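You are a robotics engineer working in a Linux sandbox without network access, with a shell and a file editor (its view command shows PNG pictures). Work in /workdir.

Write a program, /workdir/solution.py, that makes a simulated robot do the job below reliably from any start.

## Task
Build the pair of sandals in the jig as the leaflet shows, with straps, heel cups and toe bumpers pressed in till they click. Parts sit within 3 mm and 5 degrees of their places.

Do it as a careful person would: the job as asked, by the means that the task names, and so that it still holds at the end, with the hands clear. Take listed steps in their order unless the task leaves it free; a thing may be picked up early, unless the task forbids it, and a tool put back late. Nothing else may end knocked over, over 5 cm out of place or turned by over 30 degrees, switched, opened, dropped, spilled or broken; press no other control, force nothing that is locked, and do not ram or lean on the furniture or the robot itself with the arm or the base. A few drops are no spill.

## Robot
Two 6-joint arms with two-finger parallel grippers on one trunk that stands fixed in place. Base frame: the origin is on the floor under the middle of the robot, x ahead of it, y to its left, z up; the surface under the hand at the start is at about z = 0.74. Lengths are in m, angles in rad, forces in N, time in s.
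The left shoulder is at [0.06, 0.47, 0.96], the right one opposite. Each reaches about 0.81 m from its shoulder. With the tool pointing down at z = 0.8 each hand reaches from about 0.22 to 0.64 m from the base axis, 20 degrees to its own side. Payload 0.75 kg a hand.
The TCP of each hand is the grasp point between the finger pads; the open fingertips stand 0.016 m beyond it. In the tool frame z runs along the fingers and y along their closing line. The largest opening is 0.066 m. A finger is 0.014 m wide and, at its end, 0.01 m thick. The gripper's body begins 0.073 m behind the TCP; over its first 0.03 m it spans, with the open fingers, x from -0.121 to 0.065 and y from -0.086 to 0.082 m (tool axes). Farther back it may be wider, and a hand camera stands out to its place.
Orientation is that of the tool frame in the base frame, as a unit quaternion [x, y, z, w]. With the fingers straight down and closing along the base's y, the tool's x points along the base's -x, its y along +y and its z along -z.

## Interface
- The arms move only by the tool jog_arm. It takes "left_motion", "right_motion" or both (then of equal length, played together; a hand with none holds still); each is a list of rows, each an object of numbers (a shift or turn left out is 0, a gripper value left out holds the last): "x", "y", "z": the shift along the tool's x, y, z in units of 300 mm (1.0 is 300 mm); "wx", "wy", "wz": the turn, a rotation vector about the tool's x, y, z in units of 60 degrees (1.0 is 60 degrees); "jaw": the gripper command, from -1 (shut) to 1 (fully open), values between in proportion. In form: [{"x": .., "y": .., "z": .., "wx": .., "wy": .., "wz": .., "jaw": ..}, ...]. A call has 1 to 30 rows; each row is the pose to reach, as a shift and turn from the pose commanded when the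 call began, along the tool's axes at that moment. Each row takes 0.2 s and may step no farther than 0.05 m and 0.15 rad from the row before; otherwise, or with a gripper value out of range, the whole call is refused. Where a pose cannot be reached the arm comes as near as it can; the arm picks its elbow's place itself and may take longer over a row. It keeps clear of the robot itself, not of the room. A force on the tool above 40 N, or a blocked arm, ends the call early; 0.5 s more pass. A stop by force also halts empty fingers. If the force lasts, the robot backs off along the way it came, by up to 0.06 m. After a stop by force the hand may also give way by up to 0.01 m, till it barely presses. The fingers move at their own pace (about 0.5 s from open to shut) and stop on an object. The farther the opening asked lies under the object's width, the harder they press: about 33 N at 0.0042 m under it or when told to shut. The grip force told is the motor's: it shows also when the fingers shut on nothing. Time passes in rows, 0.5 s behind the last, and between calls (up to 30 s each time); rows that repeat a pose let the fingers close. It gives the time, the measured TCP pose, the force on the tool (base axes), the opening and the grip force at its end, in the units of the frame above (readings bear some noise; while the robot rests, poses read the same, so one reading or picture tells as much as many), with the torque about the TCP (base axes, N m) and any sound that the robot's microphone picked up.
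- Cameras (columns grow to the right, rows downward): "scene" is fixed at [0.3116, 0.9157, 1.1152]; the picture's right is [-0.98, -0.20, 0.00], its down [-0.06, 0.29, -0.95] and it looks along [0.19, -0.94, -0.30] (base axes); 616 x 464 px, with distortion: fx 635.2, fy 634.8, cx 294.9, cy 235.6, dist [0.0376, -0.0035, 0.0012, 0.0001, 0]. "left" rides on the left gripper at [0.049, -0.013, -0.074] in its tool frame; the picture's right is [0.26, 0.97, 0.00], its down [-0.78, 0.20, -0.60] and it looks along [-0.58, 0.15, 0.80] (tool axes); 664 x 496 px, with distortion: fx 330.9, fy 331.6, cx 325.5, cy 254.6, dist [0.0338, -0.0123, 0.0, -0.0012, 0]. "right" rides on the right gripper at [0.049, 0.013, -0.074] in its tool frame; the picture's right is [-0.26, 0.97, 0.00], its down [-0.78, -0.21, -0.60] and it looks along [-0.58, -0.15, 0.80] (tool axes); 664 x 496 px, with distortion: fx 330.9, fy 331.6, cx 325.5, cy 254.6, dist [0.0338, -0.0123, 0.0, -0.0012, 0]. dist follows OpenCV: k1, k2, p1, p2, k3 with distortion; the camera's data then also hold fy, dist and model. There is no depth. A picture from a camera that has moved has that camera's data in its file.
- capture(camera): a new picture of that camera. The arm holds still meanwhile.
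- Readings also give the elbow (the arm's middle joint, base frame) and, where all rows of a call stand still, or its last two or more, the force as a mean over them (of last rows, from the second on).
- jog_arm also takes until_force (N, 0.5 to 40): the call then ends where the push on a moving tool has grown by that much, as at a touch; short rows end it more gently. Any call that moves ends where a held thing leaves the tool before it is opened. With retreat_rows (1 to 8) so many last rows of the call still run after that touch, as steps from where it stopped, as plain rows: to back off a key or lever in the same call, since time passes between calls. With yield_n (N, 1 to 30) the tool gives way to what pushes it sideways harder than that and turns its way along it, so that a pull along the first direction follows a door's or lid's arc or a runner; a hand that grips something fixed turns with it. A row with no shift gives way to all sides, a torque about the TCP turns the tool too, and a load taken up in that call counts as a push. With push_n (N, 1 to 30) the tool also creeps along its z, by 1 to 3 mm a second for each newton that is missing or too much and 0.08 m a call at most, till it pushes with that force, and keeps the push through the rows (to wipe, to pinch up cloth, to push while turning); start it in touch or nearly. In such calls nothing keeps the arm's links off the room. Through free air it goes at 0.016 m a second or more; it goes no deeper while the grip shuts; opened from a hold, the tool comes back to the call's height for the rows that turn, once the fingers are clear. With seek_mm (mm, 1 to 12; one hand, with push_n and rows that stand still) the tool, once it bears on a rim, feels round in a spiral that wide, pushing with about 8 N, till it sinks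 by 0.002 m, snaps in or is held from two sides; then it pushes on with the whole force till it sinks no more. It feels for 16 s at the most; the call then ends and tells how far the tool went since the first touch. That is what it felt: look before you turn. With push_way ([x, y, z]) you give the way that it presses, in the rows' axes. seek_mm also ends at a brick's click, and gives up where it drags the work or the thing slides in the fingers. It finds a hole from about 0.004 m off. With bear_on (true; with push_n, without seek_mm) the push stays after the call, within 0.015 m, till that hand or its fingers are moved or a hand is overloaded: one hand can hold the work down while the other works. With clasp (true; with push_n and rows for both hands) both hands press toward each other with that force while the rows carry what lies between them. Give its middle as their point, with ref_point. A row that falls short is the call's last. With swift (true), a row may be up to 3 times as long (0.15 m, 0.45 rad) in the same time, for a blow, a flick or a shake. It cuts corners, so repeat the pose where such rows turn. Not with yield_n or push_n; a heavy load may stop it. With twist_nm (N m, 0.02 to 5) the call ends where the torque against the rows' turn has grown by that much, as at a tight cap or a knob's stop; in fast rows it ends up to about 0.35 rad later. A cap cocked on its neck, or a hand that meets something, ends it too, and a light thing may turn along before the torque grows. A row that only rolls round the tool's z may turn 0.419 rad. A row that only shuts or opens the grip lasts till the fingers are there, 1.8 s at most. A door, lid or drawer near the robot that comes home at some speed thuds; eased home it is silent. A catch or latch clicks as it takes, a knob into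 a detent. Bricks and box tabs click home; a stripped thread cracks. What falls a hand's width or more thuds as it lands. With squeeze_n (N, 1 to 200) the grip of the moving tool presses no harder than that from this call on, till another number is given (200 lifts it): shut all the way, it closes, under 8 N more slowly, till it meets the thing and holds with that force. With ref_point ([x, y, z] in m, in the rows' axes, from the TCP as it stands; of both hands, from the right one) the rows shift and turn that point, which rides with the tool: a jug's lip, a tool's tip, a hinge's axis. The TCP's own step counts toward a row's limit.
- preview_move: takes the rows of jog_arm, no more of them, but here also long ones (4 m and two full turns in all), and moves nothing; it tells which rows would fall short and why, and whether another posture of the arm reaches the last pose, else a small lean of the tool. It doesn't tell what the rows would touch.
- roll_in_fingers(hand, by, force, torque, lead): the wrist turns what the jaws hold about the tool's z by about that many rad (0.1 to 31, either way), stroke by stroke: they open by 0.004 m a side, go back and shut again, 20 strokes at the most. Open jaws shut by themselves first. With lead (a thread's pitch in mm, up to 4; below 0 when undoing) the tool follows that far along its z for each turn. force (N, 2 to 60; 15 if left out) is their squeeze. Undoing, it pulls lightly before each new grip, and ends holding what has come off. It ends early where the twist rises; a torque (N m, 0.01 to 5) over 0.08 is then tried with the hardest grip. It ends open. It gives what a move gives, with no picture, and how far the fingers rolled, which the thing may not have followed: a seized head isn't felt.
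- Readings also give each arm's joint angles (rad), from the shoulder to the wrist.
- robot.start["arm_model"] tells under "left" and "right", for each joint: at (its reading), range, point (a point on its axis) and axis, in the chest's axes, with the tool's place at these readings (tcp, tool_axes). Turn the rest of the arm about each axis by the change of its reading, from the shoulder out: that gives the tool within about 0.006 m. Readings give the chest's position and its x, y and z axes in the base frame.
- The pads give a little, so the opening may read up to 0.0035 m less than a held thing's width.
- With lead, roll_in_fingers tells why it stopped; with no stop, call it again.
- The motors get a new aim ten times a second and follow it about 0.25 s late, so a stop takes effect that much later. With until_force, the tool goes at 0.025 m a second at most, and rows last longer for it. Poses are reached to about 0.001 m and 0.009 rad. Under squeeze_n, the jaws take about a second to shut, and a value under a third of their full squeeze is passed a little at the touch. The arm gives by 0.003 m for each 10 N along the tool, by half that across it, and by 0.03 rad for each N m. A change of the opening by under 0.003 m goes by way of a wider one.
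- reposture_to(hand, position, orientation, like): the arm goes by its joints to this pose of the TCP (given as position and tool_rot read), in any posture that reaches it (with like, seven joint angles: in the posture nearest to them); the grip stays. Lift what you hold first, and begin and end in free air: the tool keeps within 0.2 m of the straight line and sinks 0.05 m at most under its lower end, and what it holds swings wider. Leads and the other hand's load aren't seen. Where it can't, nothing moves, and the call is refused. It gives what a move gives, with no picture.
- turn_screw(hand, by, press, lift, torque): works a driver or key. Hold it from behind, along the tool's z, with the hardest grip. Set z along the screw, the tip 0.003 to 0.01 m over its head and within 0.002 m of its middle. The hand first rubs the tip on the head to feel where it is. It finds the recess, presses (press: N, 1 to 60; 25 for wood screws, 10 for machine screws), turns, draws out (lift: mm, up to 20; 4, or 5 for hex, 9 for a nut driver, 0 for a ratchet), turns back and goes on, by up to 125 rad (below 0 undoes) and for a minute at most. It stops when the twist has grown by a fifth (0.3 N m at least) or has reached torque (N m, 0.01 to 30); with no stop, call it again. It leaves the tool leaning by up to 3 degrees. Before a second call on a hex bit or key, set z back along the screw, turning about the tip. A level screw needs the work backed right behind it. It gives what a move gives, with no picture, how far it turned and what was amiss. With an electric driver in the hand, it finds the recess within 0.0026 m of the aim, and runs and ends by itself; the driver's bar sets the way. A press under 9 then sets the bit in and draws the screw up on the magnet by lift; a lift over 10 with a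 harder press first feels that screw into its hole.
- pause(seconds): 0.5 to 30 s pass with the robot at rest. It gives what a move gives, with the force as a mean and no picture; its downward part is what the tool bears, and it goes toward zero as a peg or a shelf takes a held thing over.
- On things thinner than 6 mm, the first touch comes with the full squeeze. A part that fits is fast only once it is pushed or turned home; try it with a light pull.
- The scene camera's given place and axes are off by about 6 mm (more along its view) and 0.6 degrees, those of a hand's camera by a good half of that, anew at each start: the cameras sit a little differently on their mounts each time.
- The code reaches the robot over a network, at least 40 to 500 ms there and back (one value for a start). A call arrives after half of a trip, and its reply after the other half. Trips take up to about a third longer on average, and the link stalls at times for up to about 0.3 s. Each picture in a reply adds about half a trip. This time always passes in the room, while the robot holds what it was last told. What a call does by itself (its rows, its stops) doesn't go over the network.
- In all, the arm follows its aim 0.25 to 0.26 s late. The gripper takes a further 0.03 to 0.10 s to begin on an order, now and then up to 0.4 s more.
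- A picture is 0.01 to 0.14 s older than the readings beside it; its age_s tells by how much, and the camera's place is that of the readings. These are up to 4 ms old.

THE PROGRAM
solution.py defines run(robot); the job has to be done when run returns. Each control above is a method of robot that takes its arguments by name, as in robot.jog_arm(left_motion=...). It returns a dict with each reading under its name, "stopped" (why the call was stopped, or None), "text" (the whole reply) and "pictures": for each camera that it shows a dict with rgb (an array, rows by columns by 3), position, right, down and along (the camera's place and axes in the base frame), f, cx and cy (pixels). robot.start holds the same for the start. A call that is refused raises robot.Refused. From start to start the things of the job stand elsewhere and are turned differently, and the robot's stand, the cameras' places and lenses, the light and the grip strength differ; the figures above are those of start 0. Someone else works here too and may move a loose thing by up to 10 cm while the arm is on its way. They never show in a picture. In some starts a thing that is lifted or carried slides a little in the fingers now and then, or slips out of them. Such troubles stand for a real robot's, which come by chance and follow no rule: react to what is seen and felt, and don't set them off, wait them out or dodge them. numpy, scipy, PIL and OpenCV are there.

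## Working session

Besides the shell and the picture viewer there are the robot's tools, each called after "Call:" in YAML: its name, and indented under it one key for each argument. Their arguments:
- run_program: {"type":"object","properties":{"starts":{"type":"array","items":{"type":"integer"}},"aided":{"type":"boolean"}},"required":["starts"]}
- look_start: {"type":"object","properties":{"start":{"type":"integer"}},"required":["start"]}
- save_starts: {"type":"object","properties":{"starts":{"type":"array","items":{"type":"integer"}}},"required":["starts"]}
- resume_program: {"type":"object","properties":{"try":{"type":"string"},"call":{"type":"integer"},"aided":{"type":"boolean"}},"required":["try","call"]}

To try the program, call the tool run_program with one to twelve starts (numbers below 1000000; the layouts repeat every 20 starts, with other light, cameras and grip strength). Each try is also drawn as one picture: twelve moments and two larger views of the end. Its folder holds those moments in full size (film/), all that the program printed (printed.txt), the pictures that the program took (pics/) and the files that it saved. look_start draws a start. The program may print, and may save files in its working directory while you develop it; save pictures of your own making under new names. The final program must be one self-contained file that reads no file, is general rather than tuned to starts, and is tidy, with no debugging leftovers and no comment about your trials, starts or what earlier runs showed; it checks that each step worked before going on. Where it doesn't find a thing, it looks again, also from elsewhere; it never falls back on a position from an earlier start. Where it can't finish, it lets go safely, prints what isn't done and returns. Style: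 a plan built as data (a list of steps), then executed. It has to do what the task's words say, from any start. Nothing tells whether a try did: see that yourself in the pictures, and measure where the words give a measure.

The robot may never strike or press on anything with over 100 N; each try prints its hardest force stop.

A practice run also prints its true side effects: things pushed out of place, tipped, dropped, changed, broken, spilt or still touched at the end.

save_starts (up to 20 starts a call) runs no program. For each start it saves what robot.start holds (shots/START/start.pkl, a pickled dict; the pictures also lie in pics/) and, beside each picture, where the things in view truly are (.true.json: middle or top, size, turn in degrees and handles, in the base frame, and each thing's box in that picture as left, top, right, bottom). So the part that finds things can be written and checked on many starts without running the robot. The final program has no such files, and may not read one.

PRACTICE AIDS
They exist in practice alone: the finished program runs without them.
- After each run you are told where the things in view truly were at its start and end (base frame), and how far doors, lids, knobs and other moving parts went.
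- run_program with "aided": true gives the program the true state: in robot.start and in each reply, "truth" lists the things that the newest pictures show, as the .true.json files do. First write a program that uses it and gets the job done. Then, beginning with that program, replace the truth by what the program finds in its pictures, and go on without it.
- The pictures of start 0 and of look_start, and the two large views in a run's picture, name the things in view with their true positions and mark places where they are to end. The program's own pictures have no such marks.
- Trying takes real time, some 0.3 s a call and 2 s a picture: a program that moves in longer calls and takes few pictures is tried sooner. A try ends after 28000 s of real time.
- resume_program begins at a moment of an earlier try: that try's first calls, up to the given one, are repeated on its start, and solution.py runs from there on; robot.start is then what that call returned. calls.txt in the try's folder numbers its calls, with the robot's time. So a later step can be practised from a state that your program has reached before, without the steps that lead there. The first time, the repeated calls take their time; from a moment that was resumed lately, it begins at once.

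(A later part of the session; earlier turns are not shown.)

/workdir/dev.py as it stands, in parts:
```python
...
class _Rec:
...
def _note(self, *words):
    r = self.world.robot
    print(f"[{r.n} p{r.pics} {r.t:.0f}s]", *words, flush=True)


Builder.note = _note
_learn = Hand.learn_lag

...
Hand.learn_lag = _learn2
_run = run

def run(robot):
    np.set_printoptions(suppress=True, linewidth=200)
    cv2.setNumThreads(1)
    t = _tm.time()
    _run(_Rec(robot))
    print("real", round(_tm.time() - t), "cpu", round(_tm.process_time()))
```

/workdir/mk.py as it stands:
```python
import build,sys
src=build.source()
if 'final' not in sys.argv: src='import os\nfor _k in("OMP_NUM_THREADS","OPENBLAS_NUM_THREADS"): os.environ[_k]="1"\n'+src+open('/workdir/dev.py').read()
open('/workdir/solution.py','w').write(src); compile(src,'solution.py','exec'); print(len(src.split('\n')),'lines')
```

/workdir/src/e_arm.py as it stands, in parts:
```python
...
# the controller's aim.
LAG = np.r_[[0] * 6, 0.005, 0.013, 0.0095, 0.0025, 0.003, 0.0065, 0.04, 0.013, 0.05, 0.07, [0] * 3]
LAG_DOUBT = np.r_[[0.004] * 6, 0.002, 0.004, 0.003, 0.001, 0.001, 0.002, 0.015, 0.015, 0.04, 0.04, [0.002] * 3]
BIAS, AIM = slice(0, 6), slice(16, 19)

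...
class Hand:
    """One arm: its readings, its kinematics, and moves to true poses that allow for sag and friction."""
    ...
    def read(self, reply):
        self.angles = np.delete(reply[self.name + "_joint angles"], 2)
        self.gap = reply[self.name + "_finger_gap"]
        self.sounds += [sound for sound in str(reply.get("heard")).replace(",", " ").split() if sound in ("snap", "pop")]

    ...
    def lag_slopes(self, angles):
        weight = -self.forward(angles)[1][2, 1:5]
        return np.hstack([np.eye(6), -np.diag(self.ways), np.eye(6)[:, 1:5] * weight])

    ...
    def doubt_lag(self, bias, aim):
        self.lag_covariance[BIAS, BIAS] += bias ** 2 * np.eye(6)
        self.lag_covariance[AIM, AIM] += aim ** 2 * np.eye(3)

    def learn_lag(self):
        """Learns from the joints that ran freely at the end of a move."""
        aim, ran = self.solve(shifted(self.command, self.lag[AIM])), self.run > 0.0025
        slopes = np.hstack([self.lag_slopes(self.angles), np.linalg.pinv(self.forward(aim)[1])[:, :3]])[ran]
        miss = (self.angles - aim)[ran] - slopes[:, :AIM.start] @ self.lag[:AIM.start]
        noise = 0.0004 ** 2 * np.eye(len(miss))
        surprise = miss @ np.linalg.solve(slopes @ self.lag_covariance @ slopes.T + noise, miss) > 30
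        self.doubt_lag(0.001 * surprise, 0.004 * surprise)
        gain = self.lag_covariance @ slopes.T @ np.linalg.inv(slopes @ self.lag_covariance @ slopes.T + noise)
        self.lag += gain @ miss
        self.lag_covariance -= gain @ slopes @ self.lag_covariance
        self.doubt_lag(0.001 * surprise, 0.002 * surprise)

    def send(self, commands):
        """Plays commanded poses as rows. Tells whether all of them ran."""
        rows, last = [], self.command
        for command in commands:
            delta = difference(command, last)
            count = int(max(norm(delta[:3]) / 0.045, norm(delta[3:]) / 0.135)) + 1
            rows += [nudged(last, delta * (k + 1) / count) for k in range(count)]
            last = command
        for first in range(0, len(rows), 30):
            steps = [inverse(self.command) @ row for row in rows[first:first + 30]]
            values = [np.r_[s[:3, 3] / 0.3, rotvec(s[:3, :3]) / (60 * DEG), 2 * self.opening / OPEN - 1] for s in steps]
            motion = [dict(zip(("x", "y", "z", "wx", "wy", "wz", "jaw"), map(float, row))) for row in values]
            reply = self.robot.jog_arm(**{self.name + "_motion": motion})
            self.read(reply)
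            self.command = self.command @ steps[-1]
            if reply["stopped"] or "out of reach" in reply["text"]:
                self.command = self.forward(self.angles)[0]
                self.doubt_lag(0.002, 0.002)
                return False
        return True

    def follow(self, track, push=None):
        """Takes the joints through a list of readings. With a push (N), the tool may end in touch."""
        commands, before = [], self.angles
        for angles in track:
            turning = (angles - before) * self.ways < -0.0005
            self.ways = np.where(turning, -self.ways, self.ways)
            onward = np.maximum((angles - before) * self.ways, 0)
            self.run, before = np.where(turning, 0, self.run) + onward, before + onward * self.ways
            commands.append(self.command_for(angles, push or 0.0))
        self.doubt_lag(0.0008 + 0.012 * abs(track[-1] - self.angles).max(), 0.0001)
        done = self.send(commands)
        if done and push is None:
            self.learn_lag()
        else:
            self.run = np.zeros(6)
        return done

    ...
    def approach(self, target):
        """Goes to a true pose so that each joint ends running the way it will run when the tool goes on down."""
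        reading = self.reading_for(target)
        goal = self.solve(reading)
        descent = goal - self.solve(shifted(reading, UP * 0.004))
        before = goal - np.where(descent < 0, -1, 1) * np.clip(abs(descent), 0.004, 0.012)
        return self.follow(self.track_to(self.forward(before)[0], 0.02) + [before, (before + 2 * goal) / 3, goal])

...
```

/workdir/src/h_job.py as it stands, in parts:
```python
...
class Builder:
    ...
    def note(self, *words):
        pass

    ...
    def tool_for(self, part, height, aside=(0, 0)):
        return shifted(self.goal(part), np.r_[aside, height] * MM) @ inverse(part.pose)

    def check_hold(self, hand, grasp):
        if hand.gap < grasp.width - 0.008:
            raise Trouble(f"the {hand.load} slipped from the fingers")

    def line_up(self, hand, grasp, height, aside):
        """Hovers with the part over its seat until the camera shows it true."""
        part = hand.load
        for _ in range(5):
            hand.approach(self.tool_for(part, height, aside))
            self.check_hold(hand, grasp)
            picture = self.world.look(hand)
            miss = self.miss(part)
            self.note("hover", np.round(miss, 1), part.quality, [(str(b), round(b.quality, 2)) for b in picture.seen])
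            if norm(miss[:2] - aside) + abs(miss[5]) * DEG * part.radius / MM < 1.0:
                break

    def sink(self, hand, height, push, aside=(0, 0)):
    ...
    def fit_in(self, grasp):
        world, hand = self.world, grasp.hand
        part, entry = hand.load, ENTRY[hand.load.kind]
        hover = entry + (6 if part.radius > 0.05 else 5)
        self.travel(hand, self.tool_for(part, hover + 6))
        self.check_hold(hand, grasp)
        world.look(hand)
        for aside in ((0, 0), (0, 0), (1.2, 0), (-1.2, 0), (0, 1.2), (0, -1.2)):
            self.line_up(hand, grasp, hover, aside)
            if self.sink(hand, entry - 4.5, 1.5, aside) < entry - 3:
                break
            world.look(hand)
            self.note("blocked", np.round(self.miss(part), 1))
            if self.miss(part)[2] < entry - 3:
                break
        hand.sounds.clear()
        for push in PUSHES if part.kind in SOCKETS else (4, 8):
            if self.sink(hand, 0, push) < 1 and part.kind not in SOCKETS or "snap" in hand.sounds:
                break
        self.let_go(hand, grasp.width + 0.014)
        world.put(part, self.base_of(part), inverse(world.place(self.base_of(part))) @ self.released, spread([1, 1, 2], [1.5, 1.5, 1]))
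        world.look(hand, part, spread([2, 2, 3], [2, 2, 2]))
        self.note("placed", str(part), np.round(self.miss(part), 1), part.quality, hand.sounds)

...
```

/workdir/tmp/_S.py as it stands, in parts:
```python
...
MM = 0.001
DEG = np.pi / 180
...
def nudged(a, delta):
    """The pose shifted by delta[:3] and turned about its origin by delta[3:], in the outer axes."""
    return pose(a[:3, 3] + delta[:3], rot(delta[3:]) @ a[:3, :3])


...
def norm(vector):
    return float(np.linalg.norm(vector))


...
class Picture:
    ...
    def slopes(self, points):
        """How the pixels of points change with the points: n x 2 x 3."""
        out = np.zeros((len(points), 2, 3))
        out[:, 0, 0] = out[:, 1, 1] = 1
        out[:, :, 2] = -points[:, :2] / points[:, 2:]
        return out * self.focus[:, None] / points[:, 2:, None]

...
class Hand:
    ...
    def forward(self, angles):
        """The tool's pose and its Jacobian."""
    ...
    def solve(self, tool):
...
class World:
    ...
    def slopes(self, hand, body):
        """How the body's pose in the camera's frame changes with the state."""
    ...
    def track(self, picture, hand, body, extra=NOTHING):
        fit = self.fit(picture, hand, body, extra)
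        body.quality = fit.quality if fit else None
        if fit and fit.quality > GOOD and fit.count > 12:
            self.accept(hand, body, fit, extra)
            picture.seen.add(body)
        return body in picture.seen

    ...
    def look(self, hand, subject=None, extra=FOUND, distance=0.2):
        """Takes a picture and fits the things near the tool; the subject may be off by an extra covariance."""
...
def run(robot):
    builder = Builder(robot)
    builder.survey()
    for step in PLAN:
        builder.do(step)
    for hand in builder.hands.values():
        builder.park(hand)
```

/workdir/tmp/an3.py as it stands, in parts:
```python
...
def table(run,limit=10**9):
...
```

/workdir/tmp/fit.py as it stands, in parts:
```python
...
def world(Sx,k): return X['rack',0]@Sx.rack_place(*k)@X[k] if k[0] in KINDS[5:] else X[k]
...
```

```bash
cd /workdir && export OMP_NUM_THREADS=1 && cat > tmp/an4.py <<'EOF'
from an3 import *
W=np.array([5,13,9.5,2.5,3,6.5])/1000
def centre(h,q): 
    return np.r_[0,-h.forward(q)[1][2,1:5]*np.array([.04,.013,.05,.07])*1.0,0]
D=table(sys.argv[1],int(sys.argv[3]))
n=sys.argv[2]; q=None
for d in D:
    if d['n']!=n: continue
    h=d['h']
    if q is not None and len(d['rows'])>1:
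        p=q.copy(); edge=np.zeros(6)
        for r in d['rows'][1:]:
            c=h.solve(r); c=c+centre(h,c); p2=np.clip(p,c-W,c+W); edge=np.where(p2!=p,np.sign(p2-p),edge*(abs(abs(p2-c)-W)<1e-3)); p=p2
        res=d['q']-p
        print(d['i'],'%2d'%(len(d['rows'])-1),'%.1f'%d['extra'],d['after'],'gap %2.0f'%(d['gap']*1000),''.join('.+-'[int(e)] for e in edge),'res',res*1000,'cart',(d['J']@res)*1000,'F',d['w'][:3],'STOP'*bool(d['stopped']))
    q=d['q']
EOF
cd tmp; python an4.py 010_start1 left 170 | cut -c1-170;  python an4.py 010_start3 left 170 | cut -c1-170
```

```text
4  8 4.9 cap gap 66 --+++- res [-1.  -4.6  3.9  2.   3.4 -3.7] cart [-1.7  0.8  0.4 -0.7  3.2 -2.4] F [ 2.7 -2.7  0.4] 
9 11 2.6 cap gap 66 ++---+ res [ 0.4  5.2 -3.8 -0.3  4.4 -2.4] cart [-0.4  0.2 -1.7  4.6  4.  -2.5] F [-3.2  3.4  1.8] 
11  4 1.5 cap gap 66 -++--+ res [-0.6  3.5  5.1  0.2  3.   0.1] cart [-2.2  2.4 -3.1  7.8  8.6  1.1] F [ 0.8 -0.3  1. ] 
12  1 0.8 jog gap 66 +.--.- res [-0.4  2.   1.5  1.7  2.  -9.2] cart [-1.   0.9 -1.4  3.9  4.9 -7.5] F [-3.7  3.6  1.5] 
13  1 0.8 jog gap 66 +.--.+ res [ 1.6  2.   2.6 -0.   0.  -4.6] cart [-1.6  0.3 -1.7  3.7  3.4 -6.1] F [-4.2  3.1  1.8] 
14  3 0.9 jog gap 54 ..-..+ res [2.  0.  0.6 2.  0.  7.4] cart [-1.  -0.8 -0.2 -1.7  1.5  6.6] F [-3.4  4.1  0.7] 
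16  3 1.7 cap gap 54 .--++- res [ 1.   7.3 -0.3  2.4  5.6 -2.2] cart [-2.2  1.  -3.7  7.5 10.4 -1.3] F [-0.4 -0.7 -3.7] 
17  6 0.8 jog gap 54 ++-+++ res [-0.5  1.5  5.4  0.3  0.6 -1. ] cart [-1.   1.7 -2.5  5.8  4.9 -0.3] F [-5.7  7.   0.9] 
19  4 1.7 cap gap 54 ++.--+ res [-1.6  2.7 15.1 -0.2 -2.2  1.6] cart [-2.   4.1 -6.1 12.1  9.6  2.9] F [-2.3  4.3  0.8] 
21  5 1.7 cap gap 54 ++.--+ res [ 0.1  0.  10.4  1.9 -3.1 -3.6] cart [-1.9  1.6 -3.2  5.   6.1 -3.4] F [-0.1  0.6  1.8] 
23  5 1.8 cap gap 54 ++.--+ res [-1.   0.1  5.5  2.   0.  -1.5] cart [-0.8  1.4 -1.7  3.4  5.   0. ] F [ 0.5 -1.1  1.1] 
25  5 1.8 cap gap 54 ++.--+ res [-0.  -1.8 14.8  0.  -4.8  0.3] cart [-1.9  2.3 -3.3  6.2  5.2 -0.1] F [-0.1 -0.2  0.3] 
27  3 1.7 cap gap 54 -+-+-+ res [-1.1 -2.7  7.4 -1.3 -5.7 -0.7] cart [ 0.3  0.9 -0.5 -0.  -1.4 -0.5] F [-4.9  5.3  1.6] 
28  1 0.8 jog gap 54 .+.+.+ res [ 0.  -8.5  0.  -0.4 -2.  -1.4] cart [ 1.3 -1.6  5.  -7.9 -6.8 -1.7] F [-0.3  0.7  7.1] 
29  3 0.7 jog gap 66 .+.+.+ res [ 0.  -5.5  2.   1.6 -3.  -1.4] cart [ 0.4 -1.1  2.7 -6.  -2.8 -1.1] F [-0.2  0.1  5.1] 
30  3 0.8 jog gap 66 .--++- res [ 0.   4.6  5.9  0.4 -0.3 -3.4] cart [-1.6  1.9 -4.5  8.1  6.7 -3.3] F [-1.5  0.4 -1.7] 
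32 11 1.7 cap gap 66 --+++- res [ 0.2 -1.5  0.2  0.3  5.2 -3.1] cart [-0.9  0.5  0.4  2.7  3.1 -2.8] F [ 3.4 -2.2  0.2] 
74 11 0.9 jog gap 24 -+-++- res [-1.6  3.9 -0.3  0.3  5.2  3.3] cart [-1.4  1.  -2.2  0.7  9.1  4.6] F [-6.3  1.   0.1] 
76  3 1.7 cap gap 24 ++++-- res [-0.   3.1  3.3  3.   0.6 -5. ] cart [-1.9 -0.1 -2.6 -0.5  6.9 -3.3] F [1.5 0.  2.3] 
77  1 0.7 jog gap 24 ...-.+ res [ 0.   0.  10.  -2.3 -4.  -2.1] cart [-2.7  0.9 -2.7  3.4  5.3 -3. ] F [1.9 0.1 1.4] 
78  1 0.8 jog gap 24 ..-++- res [ 0.   0.   5.6  0.3 -1.1  2.6] cart [-1.8  0.3 -1.5  0.3  4.7  2.9] F [-6.1  1.3  0.5] 
79  3 1.0 jog gap  9 ..-.+- res [ 0.   1.   3.6  2.  -3.1 -6.4] cart [-0.9 -0.1 -1.4 -0.4  1.1 -4.9] F [-4.3  0.1  1.6] 
81  4 1.4 cap gap  9 .---++ res [-2.   1.5  8.4  0.5 -6.8  0.4] cart [-1.5  1.4 -3.   0.3  3.   3.2] F [ 0.3 -0.6 -2.4] 
82 14 0.8 jog gap  9 ++--++ res [-1.2  2.5  0.2  2.   2.2 -4.6] cart [-0.3  0.9 -1.6  3.1  4.5 -2.8] F [-5.3  7.8  0.7] 
84  5 1.6 cap gap  9 +++--+ res [ 0.1 -2.6 17.4 -0.3 -8.7  2.5] cart [-1.7  2.  -3.6  4.5  3.8  1.4] F [ 1.9 -1.9  1.9] 
86  3 1.7 cap gap  9 .+.--- res [ 1.  -5.3  0.  -2.8 -7.4 -0.6] cart [ 1.5 -2.   3.3 -8.1 -9.9 -3.2] F [-0.2  1.5  2.2] 
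87  1 0.8 jog gap  9 -+.+.+ res [ -0.8 -11.9   2.   -1.2  -4.    4.4] cart [  2.   -1.5   6.6 -10.7  -9.6   4.4] F [-1.8  1.2  6.5] 
88  3 0.9 jog gap 23 .+.++. res [-2.  -9.9  0.  -2.2  5.   0. ] cart [ 1.8  0.4  5.8 -2.4 -4.9  1.9] F [-1.6  1.1  9.6] 
89  3 0.8 jog gap 24 .--++- res [ 0.   2.6 10.6  0.  -1.1  1.9] cart [-2.   2.4 -4.8  9.1  7.7  1.8] F [-0.3  0.7 -3.8] 
91  2 1.7 cap gap 36 .--.+- res [ 0.   6.4 -0.9  2.   6.5 -3.6] cart [-1.6  1.4 -3.6  8.5  9.  -2.4] F [-0.4 -0.1 -2.2] 
92 14 0.8 jog gap 36 --++-- res [ 1.3 -1.9  5.4 -1.5 -4.   4.2] cart [-1.4  0.2 -0.4  0.1 -0.4  1.8] F [ 3.4 -0.6 -0.9] 
94  3 1.5 cap gap 36 -+-+-- res [ -2.5   7.4   4.3   4.7 -10.1  -7.7] cart [-1.1  0.8 -2.8 -0.5  1.7 -0.9] F [-3.4  0.3  1.3] 
95  3 0.7 jog gap 36 ++---+ res [-0.5  5.2  1.5 -3.3 -4.8 -0.4] cart [-0.6  0.6 -1.7  2.1  1.3 -2.8] F [-2.4  0.9  2.7] 
96  3 1.9 jog gap 20 +.-..+ res [  3.5   3.  -10.5   4.   11.    1.6] cart [ 1.5 -2.   0.5 -1.1  4.1  1.5] F [-2.9  0.9  0.3] 
98  4 1.3 cap gap 20 +--++- res [  8.6  -4.6 -12.2  -8.2  13.3  10.9] cart [ 2.6 -3.   3.6  1.8 -4.3 -4.6] F [-0.4  0.2 -3.7] 
99 13 0.9 jog gap 20 ++-+++ res [ -1.1  12.  -21.9   0.8  17.3  -2.5] cart [ 1.3 -0.7 -0.6  6.2  4.4  0.5] F [-4.9  6.1  1.3] 
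101  5 1.7 cap gap 20 +++--+ res [ -0.4  12.2 -22.1   0.2  13.9  -5.2] cart [ 1.4 -1.4 -0.6  4.   2.  -3.3] F [ 0.9 -0.9  1.1] 
103  5 2.4 cap gap 20 +++--+ res [  2.7  12.3 -19.3   2.6  20.8  -2.1] cart [-1.6 -0.8 -1.6 10.6  9.2 -1.8] F [ 1.7 -2.3 -0.2] 
105  5 1.6 cap gap 20 +++--+ res [  5.1  -4.8 -10.    3.   15.3   1.4] cart [-2.2 -2.6  5.4 -1.1  2.  -1.1] F [ 0.9 -1.3  1.1] 
107  5 1.7 cap gap 20 +++--+ res [ 4.6 -2.7 -7.9  0.3 11.   4.9] cart [-1.6 -2.1  3.7 -0.2  0.   1.5] F [0.3 1.  0.6] 
109  5 1.5 cap gap 20 ++.--+ res [  4.9   4.2 -24.    0.4  26.5   1.4] cart [-1.3 -2.7  4.3  5.5  3.2 -0.6] F [ 1.4 -1.2  1.2] 
111  3 1.6 cap gap 20 .++.-+ res [  0.    1.5 -24.7   1.5  25.5  -1.5] cart [ 1.4 -2.   6.   1.8  1.4  1.7] F [ 0.9 -2.6  1.6] 
112  1 0.9 jog gap 20 ..+.-+ res [  0.   -6.  -21.6   0.   22.5   1.4] cart [ 2.2 -2.7  9.3 -3.8 -3.8  3.7] F [ 4.5 -5.   3.3] 
113  3 0.9 jog gap 36 ..+.-. res [  0.   -1.  -12.6   4.   16.5   0. ] cart [ 0.1 -1.   3.9  0.6  4.   3.3] F [ 2.6 -4.3 -0.8] 
114  3 0.8 jog gap 36 .-+.+- res [  0.    8.2 -19.7   3.   30.6   0.1] cart [-1.   0.9  0.7 14.6 12.2  4.2] F [ 2.6 -3.3 -2.8] 
116  4 1.6 cap gap 37 .+--+- res [ 36.6 -18.  -54.5  17.5  24.   -4.6] cart [-10.8 -25.4  25.1 -48.5 -15.9 -34.1] F [-6.1 -1.3 13.4] 
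117 19 -2.4 jog gap 36 --++-+ res [ 198.8  186.7 -575.1   78.9  347.5 -362.7] cart [ -78.7 -109.3   56.   -66.2  105.5 -489.5] F [-16.6   1.5  23.9] STOP
118 20 -2.5 jog gap 36 --+--- res [  930.5   381.3 -1312.2   379.5  1007.1  -130.4] cart [-427.3 -432.1  151.1 -150.   337.3 -815.5] F [-4.8  7.7  0.8] STOP
120  6 1.8 cap gap 36 -+--+- res [-10.4   2.4 -41.1   5.1  20.6   2.2] cart [  4.7   2.6  10.2 -16.4 -12.1  18.6] F [-3.2  3.   1.3] 
121 14 0.8 jog gap 36 --+++- res [ -5.  -28.5  24.2  23.3 -12.7  -1.5] cart [ -4.7  -1.7   4.  -24.9 -12.2  11.8] F [ 4.4 -2.5  0.5] 
123  7 1.7 cap gap 36 +++--+ res [  5.9 -11.3   9.8  28.8 -17.4   0.8] cart [ -1.3  -5.4   2.2 -27.1 -10.2  13.7] F [1.3 0.8 2.6] 
124  3 0.8 jog gap 36 +-+-++ res [  7.2 -19.8  16.4  10.8 -24.   17.4] cart [ -1.5  -5.5   3.7 -28.  -19.7  11.2] F [ 3.4 -1.3 -3. ] 
126  3 1.3 cap gap 36 ++-++- res [  8.5 -11.2   6.5  27.8 -18.7  -4.3] cart [ -0.5  -6.9   2.3 -27.4 -11.8   5.6] F [-3.   1.9  0.5] 
127  3 0.7 jog gap 36 -+---+ res [  4.6 -12.3   8.5  33.  -17.9 -10.1] cart [ -1.3  -5.4   2.3 -27.4  -7.9   9. ] F [-1.9  1.6  2. ] 
128  2 1.1 jog gap 36 ++.-.- res [  8.8  -7.4   9.2  24.1 -17.3  -0.2] cart [ -2.3  -6.1   0.6 -23.6  -5.    6.8] F [-1.5  0.3  0.1] 
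129  1 0.8 jog gap 36 ...-+- res [  5.   -2.    4.   21.3 -14.7  -2. ] cart [ -1.1  -4.6  -0.4 -19.8  -3.3   7.3] F [ 3.4  0.  -2.8] 
130  3 1.0 jog gap 21 ...-+. res [  2.    0.    0.   17.3 -12.7   0. ] cart [  0.5  -3.5  -0.3 -17.6  -4.8   9.3] F [ 2.5 -0.2  0.5] 
132  4 1.5 cap gap 21 .--++- res [  3.  -21.    1.    8.3 -16.9  17.9] cart [  4.5  -4.8   7.4 -26.6 -31.8  16.1] F [ 1.3 -0.1 -1.7] 
133 15 1.0 jog gap 21 ++-++- res [  1.8 -15.2 -12.8   0.3   3.5   8.1] cart [  1.9  -4.1  13.6 -21.1 -15.4   6.7] F [-7.4  7.2  1. ] 
135  7 1.7 cap gap 21 ++.--+ res [  0.   -7.7 -20.2   2.9   8.5  13.9] cart [  2.5  -3.6  11.2 -20.2 -10.7  15.6] F [-2.9  3.2  1. ] 
137  5 1.6 cap gap 21 +.+--+ res [ -0.8  -5.7 -16.5   0.8  -0.6   7.2] cart [  3.6  -3.6   9.  -19.7 -14.4   7.7] F [ 5.9 -5.8  2. ] 
139  6 1.7 cap gap 21 +..--+ res [  1.5  -4.  -11.9   3.4  -3.1   8.2] cart [  1.5  -4.2   6.4 -18.7  -9.7   6.2] F [ 3.5 -5.7  0.1] 
141  5 1.7 cap gap 21 +++--. res [  1.8  -1.6 -22.7   2.    9.4   9. ] cart [  1.4  -3.8   8.2 -15.   -8.7   9. ] F [ 2.3 -2.5  0.3] 
143  4 1.7 cap gap 21 +.+--+ res [ 0.2 -1.  -9.2  0.3  0.1  9.5] cart [  1.4  -1.9   3.6 -10.3  -6.4   9.1] F [-0.3  1.6 -1.1] 
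145  2 1.8 cap gap 21 ++.--+ res [  0.6 -11.7 -12.    1.3   5.9  13.7] cart [  2.1  -3.2  11.1 -18.  -10.8  14. ] F [-4.1  4.5  2. ] 
147  5 1.6 cap gap 21 +.+--+ res [  1.9  -6.1 -12.4   2.6   0.4  15.5] cart [  1.3  -4.2   7.9 -19.6  -9.9  13.5] F [ 5.1 -6.1 -0.7] 
149  5 1.7 cap gap 21 +.+--+ res [  2.4  -7.  -15.   -0.5   5.8   8.6] cart [  1.4  -3.7   9.2 -14.3 -11.2   7.1] F [-0.1  0.4  0.7] 
151  4 1.7 cap gap 21 +++--. res [  0.3  -5.  -14.6   3.7   7.8   9. ] cart [  1.3  -2.6   7.5 -13.7  -5.2  10.6] F [-6.4  8.2  0.3] 
153  5 1.7 cap gap 21 +++--+ res [  2.2  -4.4 -16.1   0.9  11.4   8.9] cart [ 0.5 -2.8  7.7 -9.8 -5.7  9. ] F [-7.6  7.9  0.5] 
155  3 1.7 cap gap 21 -+.--. res [ -0.6  -7.5 -23.8   1.7  13.2   1. ] cart [  3.1  -3.3  12.1 -15.1 -11.1   4.7] F [-1.8  2.5  0.8] 
156  2 0.7 jog gap 21 +.+--. res [ -1.  -14.5 -28.8  -0.7   9.    6. ] cart [  5.8  -5.4  18.4 -27.1 -23.3   8.6] F [ 4.3 -5.5  4.6] 
157  3 1.0 jog gap 36 +.+.-. res [  1.   -4.  -14.8  -2.   -3.    3. ] cart [  3.   -4.1   7.6 -16.1 -15.5   0.8] F [ 5.9 -7.2  3.4] 
158  3 0.8 jog gap 36 .-.++- res [  0.   -0.2 -23.6   3.3  16.9   4.5] cart [ 1.2 -2.   7.3 -8.6 -2.7  8.5] F [ 1.9 -2.  -2.6] 
160  2 1.7 cap gap 36 +-..-- res [  0.8   4.9 -27.5   0.   22.9   7.9] cart [ 0.6 -1.   5.3 -1.9 -0.7 11.8] F [-1.3  1.  -2.4] 
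161 12 0.8 jog gap 36 --+++- res [  6.8 -27.1  15.3   5.6 -11.1  18.8] cart [ -3.4  -1.9   5.8 -19.8 -15.3  14. ] F [ 1.  -2.1 -0.9] 
4  8 4.4 cap gap 66 --+--- res [-0.9 -2.5  5.1 -0.1 -3.3 -2.1] cart [-0.6  0.6 -0.7 -0.2 -0.6 -1.3] F [ 3.7 -2.6  0.8] 
9 12 1.7 cap gap 66 ++---+ res [-0.7  2.4  2.9 -1.3 -1.4  1. ] cart [-0.6  1.2 -2.   3.1  2.4  0.8] F [-3.2  3.9  1.4] 
11  3 1.4 cap gap 66 -+---+ res [ 0.5  0.8  2.6 -3.7 -2.1  0.7] cart [-0.3  0.6 -1.   2.9 -0.8 -2.2] F [-3.9  2.6  1.9] 
12  3 0.8 jog gap 54 -.-... res [ 0.5  3.  -2.4  1.  -2.   5. ] cart [ 0.3 -0.8 -0.9 -2.4 -0.5  4.8] F [-1.2  0.3  1.2] 
14  3 1.4 cap gap 54 .--++- res [ 0.   7.4 -0.3 -3.6  3.7  1.7] cart [-1.1  1.7 -3.7  9.2  6.1  0.1] F [-0.7  0.7 -2.2] 
15  7 0.6 jog gap 54 ++-+++ res [-1.4  0.  10.7  3.5 -0.9  1.7] cart [-1.6  2.4 -3.3  5.5  8.7  4. ] F [-5.3  8.2  0.2] 
17  5 1.6 cap gap 54 +++--+ res [-0.2  4.2  6.7 -2.3 -3.2  4. ] cart [-0.8  1.9 -4.4  6.8  3.   3. ] F [-0.4  0.3  1. ] 
19  5 1.3 cap gap 54 +++--+ res [ 0.2  1.2  8.3  3.9 -6.1 -0.4] cart [-1.5  0.5 -3.2  0.3  5.2 -0.2] F [ 1.1 -0.9 -0.8] 
21  5 1.4 cap gap 54 +++--+ res [-2.6  4.7 -1.2  0.2  0.7  0.9] cart [ 0.7  1.5 -2.4  3.   2.6  3.6] F [0.8 0.2 1.5] 
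23  5 1.4 cap gap 54 +++--+ res [-1.5  2.3  9.9  2.4 -0.2 -3.6] cart [-1.6  2.9 -4.4  8.6  9.2 -1.3] F [-1.2  1.9  0.9] 
25  5 1.3 cap gap 54 +++--+ res [-0.7  1.1  7.2  3.  -0.8  5.5] cart [-1.4  1.6 -2.9  3.4  6.8  6.9] F [ 2.6 -0.8  0.2] 
27  4 1.3 cap gap 54 -++--- res [ 1.2 -0.7  8.3 -0.1 -2.8  3.4] cart [-1.6  0.9 -2.1  3.4  2.9  1.7] F [ 0.9 -1.3  1.4] 
28  1 0.6 jog gap 54 -+-+-. res [ 1.2 -5.2 -1.2  0.4  3.8  0. ] cart [-0.2 -1.   3.4 -2.3 -1.5 -0.6] F [-6.4  8.8  4.4] 
29  3 1.6 jog gap 66 -+..-. res [ 0.2 -4.2 -2.   6.   5.8  0. ] cart [-0.8 -0.9  2.9 -3.8  4.   2.4] F [ 0.5 -0.9 -0.2] 
30  3 0.7 jog gap 66 .--.+- res [ 0.   7.7 -3.7  5.   4.9 -4.2] cart [-1.5  0.5 -3.6  4.8  9.1 -2.3] F [ 0.1 -0.5 -2. ] 
32 11 1.3 cap gap 66 --+++- res [-3.2 -1.1  3.9  2.3  1.1 -7.3] cart [-0.7  1.6 -0.8  2.   4.4 -2.9] F [ 2.9 -3.9 -0.1] 
67 10 0.8 jog gap 24 -+-+-- res [ -2.5   6.   -0.    6.9   0.  -10.7] cart [-1.1  0.5 -2.7 -2.3  7.1 -3.3] F [-4.7  1.   1.1] 
69  3 1.1 cap gap 24 +++--. res [ 4.2  4.8 -0.5 -5.9  6.  -2. ] cart [ -2.   -0.7  -2.1   6.7   9.2 -10. ] F [0.4 0.7 1.5] 
70  2 0.7 jog gap 24 -.-+-- res [ 1.8  3.  -1.1  2.3 -2.4  0.8] cart [ 0.1 -1.1 -1.  -1.9 -0.2  0.6] F [-4.2  0.6  1.7] 
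71  2 0.6 jog gap 24 +-+-+- res [-0.2  2.7  3.9 -2.  -0.4  1.1] cart [-1.9  0.7 -2.1  2.3  5.8 -0.2] F [ 4.5 -0.9 -2.5] 
72  3 0.9 jog gap  9 +-..+- res [-0.2  0.7  0.  -2.   4.6 -3.9] cart [-0.9  0.6 -0.4  3.2  4.9 -4.8] F [ 3.1  0.  -0.8] 
74  4 0.9 cap gap  9 +--++- res [-0.2  2.4 -1.3 -0.3  4.6 -3.8] cart [-0.7  0.3 -0.9  2.1  5.6 -3.5] F [-0.6 -0.2 -2.6] 
75 14 0.7 jog gap  9 ++-+++ res [-0.8 -4.  15.   1.  -4.8  6.2] cart [-1.3  2.  -2.2  3.2  4.6  6.5] F [-6.4  8.4  0.8] 
77  5 1.2 cap gap  9 +++--+ res [ 0.4 -0.3  7.3 -2.3 -2.1  6.8] cart [-0.8  1.3 -2.   4.2  1.2  5.5] F [ 1.7 -1.3  1.1] 
79  3 1.2 cap gap  9 .++--. res [ 0.  -3.4  4.9 -2.  -2.6  0. ] cart [ 0.2  0.4  0.6  0.3 -2.1 -0.9] F [ 1.1 -1.   3.6] 
80  1 0.7 jog gap  9 .+-.-. res [  0.   -5.8 -13.6  -1.    6.    2. ] cart [  2.4  -2.6   7.6 -10.1  -9.3   2.6] F [-1.6  2.6  8.1] 
81  2 0.7 jog gap  9 .-+.-. res [  2.  -16.1 -11.8  -4.   -1.    1. ] cart [  3.6  -5.3  13.4 -20.4 -20.9  -2.2] F [ 7.7 -8.7  3.6] 
82  3 1.2 jog gap 24 ..++.. res [-2.  -2.  -9.8 -1.4  0.   0. ] cart [ 3.  -1.4  4.3 -8.4 -8.4  1.6] F [ 1.7 -2.3  0.2] 
83  3 0.7 jog gap 24 .--++- res [ 0.   5.8 -5.7  4.8  5.4 -2.5] cart [-1.  -0.1 -1.9  1.9  6.9 -0.7] F [ 3.  -2.7 -2.1] 
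85 14 1.5 cap gap 36 --++-- res [ 2.2 -1.5  2.4 -2.7 -0.9  5.5] cart [-0.7 -0.3  0.1  0.7 -0.3  1.1] F [ 3.5 -0.9 -2.7] 
86  2 0.6 jog gap 36 -+-+-- res [-2.2  4.6  3.2  2.7 -8.1 -8.2] cart [-0.4  0.7 -2.1 -0.4 -0.1 -3.8] F [-3.9  0.1  1.1] 
88  3 1.0 cap gap 36 +++--+ res [ 0.8  4.5 -1.2  2.1  7.8 -6.2] cart [-1.9  0.1 -1.6  3.2 10.7 -5.2] F [ 1.9 -0.2  1.2] 
89  2 0.7 jog gap 36 -.+--- res [ 2.4  3.  -0.9 -2.8  9.   3.8] cart [-2.  -0.  -1.2  4.4 10.2 -0.9] F [ 0.3 -0.5  1.6] 
90  3 0.8 jog gap 21 -.+.-- res [ 0.4  0.   0.1 -2.   9.   3.8] cart [-1.7  0.6 -0.3  3.4  8.4  1.7] F [0.9 0.6 1.4] 
92  4 1.1 cap gap 21 ---++- res [-2.5 -4.2  2.   5.4 -0.1 -7.9] cart [-0.1  0.4  1.1 -2.7 -1.5 -1.1] F [-1.4  0.2 -2.9] 
93 13 0.6 jog gap 21 ++-+++ res [-0.   0.9  8.4  3.2 -1.2 -3.4] cart [-1.9  1.7 -3.   5.4  7.2 -2.3] F [-4.5  7.4  0.7] 
95  5 2.4 cap gap 21 ++.--+ res [ 1.3  4.  -7.   1.2 25.  -1.6] cart [-2.5  2.5 -0.4 18.2 12.1  0.8] F [-4.5  6.2  1. ] 
97  5 1.2 cap gap 21 +++--+ res [  4.5   7.4 -19.7   1.2  31.8   1.5] cart [-2.8 -0.1  1.2 15.9 10.3  1.8] F [-2.5  4.7  1.3] 
99  5 1.2 cap gap 21 +++--+ res [  5.3   5.4 -16.7  -1.7  20.9   6.5] cart [-1.9 -1.6  1.6  8.3  3.   3.3] F [-1.   1.3  1.5] 
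101  5 1.2 cap gap 21 +++--+ res [  4.2   7.  -23.7   2.2  25.1  -2.5] cart [-1.4 -2.4  2.7  6.6  5.2 -2.5] F [0.5 0.1 2.3] 
103  5 1.2 cap gap 21 +++--+ res [  2.5   4.9 -23.7   1.1  29.7   1.6] cart [-0.7 -1.2  3.8  8.8  5.4  3.6] F [-0.8  1.1  1.3] 
105  3 1.3 cap gap 21 .++--. res [  1.   -7.  -26.3  -1.6  47.9   0. ] cart [ 0.2  0.3 11.1 14.   4.5  5.1] F [-5.2  8.7 10.6] 
107  5 1.1 cap gap 21 +++--+ res [  6.7   6.1 -25.8   1.2  27.4  -0.2] cart [-2.1 -3.4  3.7  6.3  3.8 -2.7] F [ 1.  -0.7  1.6] 
109  5 1.3 cap gap 21 +++--+ res [  3.9   0.6 -15.8   0.8  21.5   0.8] cart [-1.4 -1.7  4.   5.1  3.1  0.2] F [ 0.6 -0.9  1.1] 
111  5 1.4 cap gap 21 +++--. res [  3.   -3.7 -14.1   0.3  21.9  -1.9] cart [-0.8 -1.5  6.   3.9  1.5 -1.8] F [-0.7  1.9  3.9] 
113  5 1.2 cap gap 21 +++--. res [  2.6 -18.6 -13.3  -3.4  23.6   1.9] cart [ 1.1 -2.7 14.2 -4.8 -8.6  1.3] F [ 1.1 -0.8 11.4] 
115  6 1.1 cap gap 21 .+.-.+ res [  0.  -45.9 -29.2  -4.4  26.4   2.5] cart [  7.8  -9.3  34.2 -37.4 -32.5   4.5] F [-4.9  7.2 23.3] 
117  8 1.0 cap gap 20 ..+--+ res [  4.  -79.  -81.5  -2.4  63.9 -50.9] cart [ 14.  -22.4  67.9 -71.2 -55.7 -46.3] F [1.5 0.5 3.9] STOP
118 16 -1.3 jog gap 20 .-+--+ res [   7.5  -93.7 -121.5   -2.6   95.5 -163.7] cart [  17.6  -30.3   87.7  -75.8  -62.3 -157. ] F [-0.6 -1.1  3.9] STOP
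119  3 1.3 jog gap 35 .+.... res [ -2.  -11.7   0.    0.    4.   -2. ] cart [ 1.7 -0.4  6.6 -6.  -4.4  0.6] F [ 1.6 -0.7  5. ] 
120  4 0.6 jog gap 37 -...+- res [  4.2 -69.6 -46.   -1.3 -27.   11.5] cart [  16.3  -27.3   52.4 -117.6  -82.9    3. ] F [ 3.9 -7.8 12.9] 
122  4 1.4 cap gap 35 +-.++- res [  9.1 -35.8 -18.4  -3.    4.7  -2.2] cart [  1.7 -12.   24.6 -41.7 -26.4 -11.6] F [-0.2  0.5  0. ] 
123 14 0.6 jog gap 35 --+--- res [ -4.  -18.3  -8.6  38.3  -5.2 -47.2] cart [  5.4  -4.4   8.3 -22.2 -17.1 -11.3] F [ 2.1 -2.2 -1.1] 
124  4 0.7 jog gap 35 -+-+-- res [  1.2 -14.3  -8.6  43.2  -3.2 -41.7] cart [  4.5  -5.4   7.3 -21.2 -15.1  -7. ] F [-3.7  0.7  1.1] 
126  2 1.1 cap gap 35 ++---+ res [ -0.7 -13.3 -10.3  41.1  -1.5 -37.4] cart [  5.1  -4.5   7.3 -20.2 -14.8  -2.1] F [-3.5  1.5  0.5] 
127  3 0.7 jog gap 35 +++--+ res [ -0.9 -12.   -3.1  59.7 -14.6 -53.5] cart [  3.6  -5.5   5.5 -28.2 -14.2  -2.9] F [ 1.9 -0.4  1.6] 
128  1 0.6 jog gap 35 +..-++ res [  1.2 -19.   -8.   49.1   0.9 -34.6] cart [  4.5  -5.2   8.8 -24.  -14.7   6.5] F [-1.2  0.3 -3.5] 
129  2 0.6 jog gap 35 -++--+ res [ -0.8 -14.7  -6.5  57.9  -8.  -51.4] cart [  4.6  -5.3   7.  -26.  -15.1  -1.3] F [0.9 0.1 2.6] 
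130  3 1.0 jog gap 21 .++-++ res [  0.  -14.7  -5.5  44.9  -5.  -44.4] cart [  4.1  -4.5   6.8 -19.1 -14.2  -5.7] F [ 1.1 -0.1  5. ] 
132  4 1.3 cap gap 21 .-.++- res [  0.  -13.9 -12.4  33.4  -7.1 -32.5] cart [  6.8  -5.4   8.7 -22.4 -23.9  -6.5] F [ 2.  -0.7 -2.5] 
133 13 0.7 jog gap 21 ++-++- res [  0.1 -20.4  -4.9  -1.1  -0.6  -5.2] cart [  2.9  -3.5  14.3 -18.4 -16.7  -5.4] F [-6.7  8.2  0.9] 
135  7 1.4 cap gap 21 ++.-.+ res [ -0.1 -15.8 -15.7  -0.6   6.6  -2.6] cart [  3.7  -4.   14.8 -17.9 -16.7  -0.9] F [-5.9  7.4  1.9] 
137  6 1.3 cap gap 21 ++.-.+ res [  1.8 -19.3  -7.3  -0.6   1.6  -1.9] cart [  2.4  -4.5  14.6 -18.3 -16.4  -3.3] F [-4.9  6.6  0.6] 
139  5 1.3 cap gap 21 ++...+ res [  1.4 -10.3 -20.3  -1.8  10.9  -0.5] cart [  2.6  -3.8  13.  -13.9 -14.5   0.6] F [-6.2  8.7  1. ] 
141  5 1.5 cap gap 21 ++.... res [  1.3 -19.4  -8.9  -1.7  -0.9  -4.3] cart [  3.2  -4.7  15.4 -20.  -19.9  -5.9] F [-0.7  1.9  1.3] 
143  5 1.3 cap gap 21 ++...+ res [  2.  -20.  -16.    0.7   2.4  -7.3] cart [  3.4  -6.2  17.9 -24.1 -21.   -8.2] F [-2.   2.8  0.9] 
145  3 1.2 cap gap 21 .+.--+ res [  0.  -21.4 -11.   -0.7   5.5  -2.1] cart [  3.7  -4.1  17.  -19.6 -18.   -0.7] F [-5.9  7.3  4.8] 
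146  1 0.6 jog gap 21 .++.-. res [  0.   -4.6 -12.5  -2.    2.3  -5. ] cart [  2.5  -2.4   7.1  -8.7 -11.1  -4.5] F [ 3.9 -4.4  4.1] 
147  1 0.6 jog gap 21 .+++.+ res [  0.  -21.   -2.6  -1.3  -5.   -5.9] cart [  3.7  -4.2  14.4 -19.4 -18.9  -7.2] F [ 4.3 -4.7  7.3] 
148  3 1.0 jog gap 35 .+++++ res [  0.  -23.    2.4  -2.3  -7.9  -5.9] cart [  3.6  -3.9  14.2 -18.6 -19.4  -8.1] F [ 4.9 -6.4  1.7] 
149  3 0.6 jog gap 36 .-+.+- res [  0.  -17.6   0.7   0.   -4.7  -8.7] cart [  2.2  -2.8  11.1 -13.8 -13.5  -9.4] F [ 6.1 -7.6 -1.2] 
151 12 1.4 cap gap 36 --+++- res [ -2.4 -24.6   6.1   6.7 -11.7 -14.6] cart [  0.8  -1.    8.  -21.4 -19.9 -10.1] F [ 3.  -2.5 -1. ] 
```

```bash
cd /workdir && export OMP_NUM_THREADS=1 && python - <<'EOF'
import re
p='src/e_arm.py'; s=open(p).read()
s=s.replace("""LAG = np.r_[[0] * 6, 0.005, 0.013, 0.0095, 0.0025, 0.003, 0.0065, 0.04, 0.013, 0.05, 0.07, [0] * 3]
LAG_DOUBT = np.r_[[0.004] * 6, 0.002, 0.004, 0.003, 0.001, 0.001, 0.002, 0.015, 0.015, 0.04, 0.04, [0.002] * 3]
""","""LAG = np.r_[[0] * 6, 0.005, 0.0135, 0.0105, 0.0025, 0.003, 0.0065, 0.044, 0.02, 0.05, 0.07, [0] * 3]
LAG_DOUBT = np.r_[[0.002] * 6, 0.001, 0.002, 0.0015, 0.0007, 0.001, 0.0015, 0.008, 0.01, 0.03, 0.03, [0.001] * 3]
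STICK_SLIP = np.array([1.2, 2.2, 4.5, 2.2, 3.2, 3.5]) * 0.001
""")
s=s.replace("""        noise = 0.0004 ** 2 * np.eye(len(miss))
        surprise = miss @ np.linalg.solve(slopes @ self.lag_covariance @ slopes.T + noise, miss) > 30
        self.doubt_lag(0.001 * surprise, 0.004 * surprise)
""","""        noise = np.diag(STICK_SLIP[ran] ** 2)
        surprise = miss @ np.linalg.solve(slopes @ self.lag_covariance @ slopes.T + noise, miss) > 18
        self.doubt_lag(0.001 * surprise, 0.004 * surprise)
""")
s=s.replace("self.doubt_lag(0.001 * surprise, 0.002 * surprise)\n","self.doubt_lag(0, 0.001 * surprise)\n")
s=s.replace("self.command = self.command @ steps[-1]","self.command = rows[first + len(steps) - 1]")
s=s.replace("self.doubt_lag(0.0008 + 0.012 * abs(track[-1] - self.angles).max(), 0.0001)","self.doubt_lag(0.0002 + 0.002 * abs(track[-1] - self.angles).max(), 0.0002)")
s=s.replace("""            rows += [nudged(last, delta * (k + 1) / count) for k in range(count)]""","""            rows += [nudged(command, delta * -k / count) for k in range(count)[::-1]]""")
open(p,'w').write(s)
EOF
cat > tmp/an5.py <<'EOF'
# fit the play model to all free, long-run joint endings
from an3 import *
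rows=[]
for run,lim in(('010_start0',110),('010_start1',95),('010_start2',110),('010_start3',94)):
  D=table(run,lim)
  for n in('left','right'):
    q=None
    for d in D:
        if d['n']!=n: continue
        h=d['h']
        if d['extra']>(2.2 if d['after']=='cap' else 1.35) and d['i']>14 and len(d['rows'])<8: break
        if q is not None and len(d['rows'])>3 and d['T'][2,3]>0.79:
            last=h.solve(d['rows'][-1])-h.solve(d['rows'][-3]); dq=d['q']-q
            w=-d['J'][2]
            for j in range(6):
                if abs(dq[j])>0.02 and dq[j]*last[j]>0: rows.append((j,np.sign(dq[j]),w[j],d['q'][j]-d['c'][j],int(run[-1]),n=='left',abs(dq[j])))
        q=d['q']
A=np.array(rows)
for j in range(6):
    B=A[A[:,0]==j]; X=np.c_[-B[:,1],B[:,2]] if 0<j<5 else -B[:,1:2]
    p=np.linalg.lstsq(X,B[:,3],rcond=None)[0]; print(j,len(B),p*1000,'rms',np.std(B[:,3]-X@p)*1000)
    if 0<j<5:
        X=np.c_[-B[:,1],B[:,2],np.ones(len(B)),-B[:,1]*abs(B[:,2])]; p=np.linalg.lstsq(X,B[:,3],rcond=None)[0]; print('    play,sag,const,play*w',p*1000,'rms',np.std(B[:,3]-X@p)*1000,'w range',B[:,2].min().round(2),B[:,2].max().round(2))
EOF
cd tmp; python an5.py
```

```text
0 24 [5.3] rms 1.9960883207333522
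1 29 [ 9.7 43.2] rms 4.272757382667667
    play,sag,const,play*w [-3.1 47.9 -1.  31.8] rms 2.632592094180147 w range 0.26 0.61
2 23 [ 7.6 24.1] rms 3.3104442946780304
    play,sag,const,play*w [-16.7  90.5 -20.   81.2] rms 3.107355129086242 w range 0.2 0.32
3 12 [  2.6 -12.6] rms 2.8425701270676167
    play,sag,const,play*w [ 2.2 22.8 -1.1 -2.5] rms 2.8088488412761237 w range -0.02 0.03
4 19 [ 2.5 29.1] rms 3.8690066287543434
    play,sag,const,play*w [  1.8 -39.1   2.1  34.7] rms 3.7001851710446205 w range -0.01 0.04
5 25 [5.5] rms 3.4680507761999966
```

```bash
cd /workdir && export OMP_NUM_THREADS=1 && python - <<'EOF'
p='src/e_arm.py'; s=open(p).read()
s=s.replace("""LAG = np.r_[[0] * 6, 0.005, 0.0135, 0.0105, 0.0025, 0.003, 0.0065, 0.044, 0.02, 0.05, 0.07, [0] * 3]
LAG_DOUBT = np.r_[[0.002] * 6, 0.001, 0.002, 0.0015, 0.0007, 0.001, 0.0015, 0.008, 0.01, 0.03, 0.03, [0.001] * 3]
STICK_SLIP = np.array([1.2, 2.2, 4.5, 2.2, 3.2, 3.5]) * 0.001
""","""LAG = np.r_[[0] * 6, 0.0053, 0.026, 0.03, 0.0026, 0.003, 0.006, 0.045, 0.022, 0.03, 0.06, [0] * 3]
LAG_DOUBT = np.r_[[0.002] * 6, 0.001, 0.004, 0.005, 0.0007, 0.001, 0.0015, 0.006, 0.01, 0.03, 0.03, [0.001] * 3]
STICK_SLIP = np.array([1.5, 2.4, 4.0, 2.5, 3.5, 3.5]) * 0.001
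""")
s=s.replace("""        return np.hstack([np.eye(6), -np.diag(self.ways), np.eye(6)[:, 1:5] * weight])""",
"""        friction = self.ways * np.r_[1, np.maximum(weight[:2], 0.2), 1, 1, 1]
        return np.hstack([np.eye(6), -np.diag(friction), np.eye(6)[:, 1:5] * weight])""")
open(p,'w').write(s)
p='src/h_job.py'; s=open(p).read()
s=s.replace("""        for _ in range(5):
            hand.approach(self.tool_for(part, height, aside))
            self.check_hold(hand, grasp)
            picture = self.world.look(hand)
            miss = self.miss(part)
            self.note("hover", np.round(miss, 1), part.quality, [(str(b), round(b.quality, 2)) for b in picture.seen])
            if norm(miss[:2] - aside) + abs(miss[5]) * DEG * part.radius / MM < 1.0:
                break
""","""
        def error():
            miss = self.miss(part)
            return norm(miss[:2] - aside) + abs(miss[5]) * DEG * np.abs(part.box[:, :2]).max() / MM

        for _ in range(4):
            for attempt in range(5):
                hand.approach(self.tool_for(part, height, aside))
                self.check_hold(hand, grasp)
                self.note("  try", np.round(self.miss(part), 1))
                if error() < 0.7 + 0.2 * attempt:
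                    break
            picture = self.world.look(hand)
            self.note("hover", np.round(self.miss(part), 1), part.quality, len(picture.seen))
            if error() < 1.2:
                break
""")
s=s.replace("hover = entry + (6 if part.radius > 0.05 else 5)","hover = entry + (5 if part.radius > 0.05 else 4)")
open(p,'w').write(s)
p='dev.py'; s=open(p).read()
a=s.index("_learn = Hand.learn_lag"); b=s.index("_run = run")
s=s[:a]+s[b:]
s=s.replace("""print(f"[{r.n} p{r.pics} {r.t:.0f}s]", *words, flush=True)""","""print(f"[{r.n}]", *[round(w, 4 if w < 0.07 else 2) if isinstance(w, float) else w for w in words], flush=True)""")
s=s.replace("""    _run(_Rec(robot))
    print("real", round(_tm.time() - t), "cpu", round(_tm.process_time()))""","""    out, rec = _sys.stdout, _Rec(robot)
    _sys.stdout = open("log.txt", "w")
    try:
        _run(rec)
    except BaseException:
        _tb.print_exc(file=_sys.stdout)
        print("CRASH", _tb.format_exc()[-300:], file=out)
    _sys.stdout.close()
    _sys.stdout = out
    print("calls", rec.n, "pics", rec.pics, "real", round(_tm.time() - t), "cpu", round(_tm.process_time()))""")
open(p,'w').write(s)
EOF
python mk.py
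```

```text
1454 lines
```

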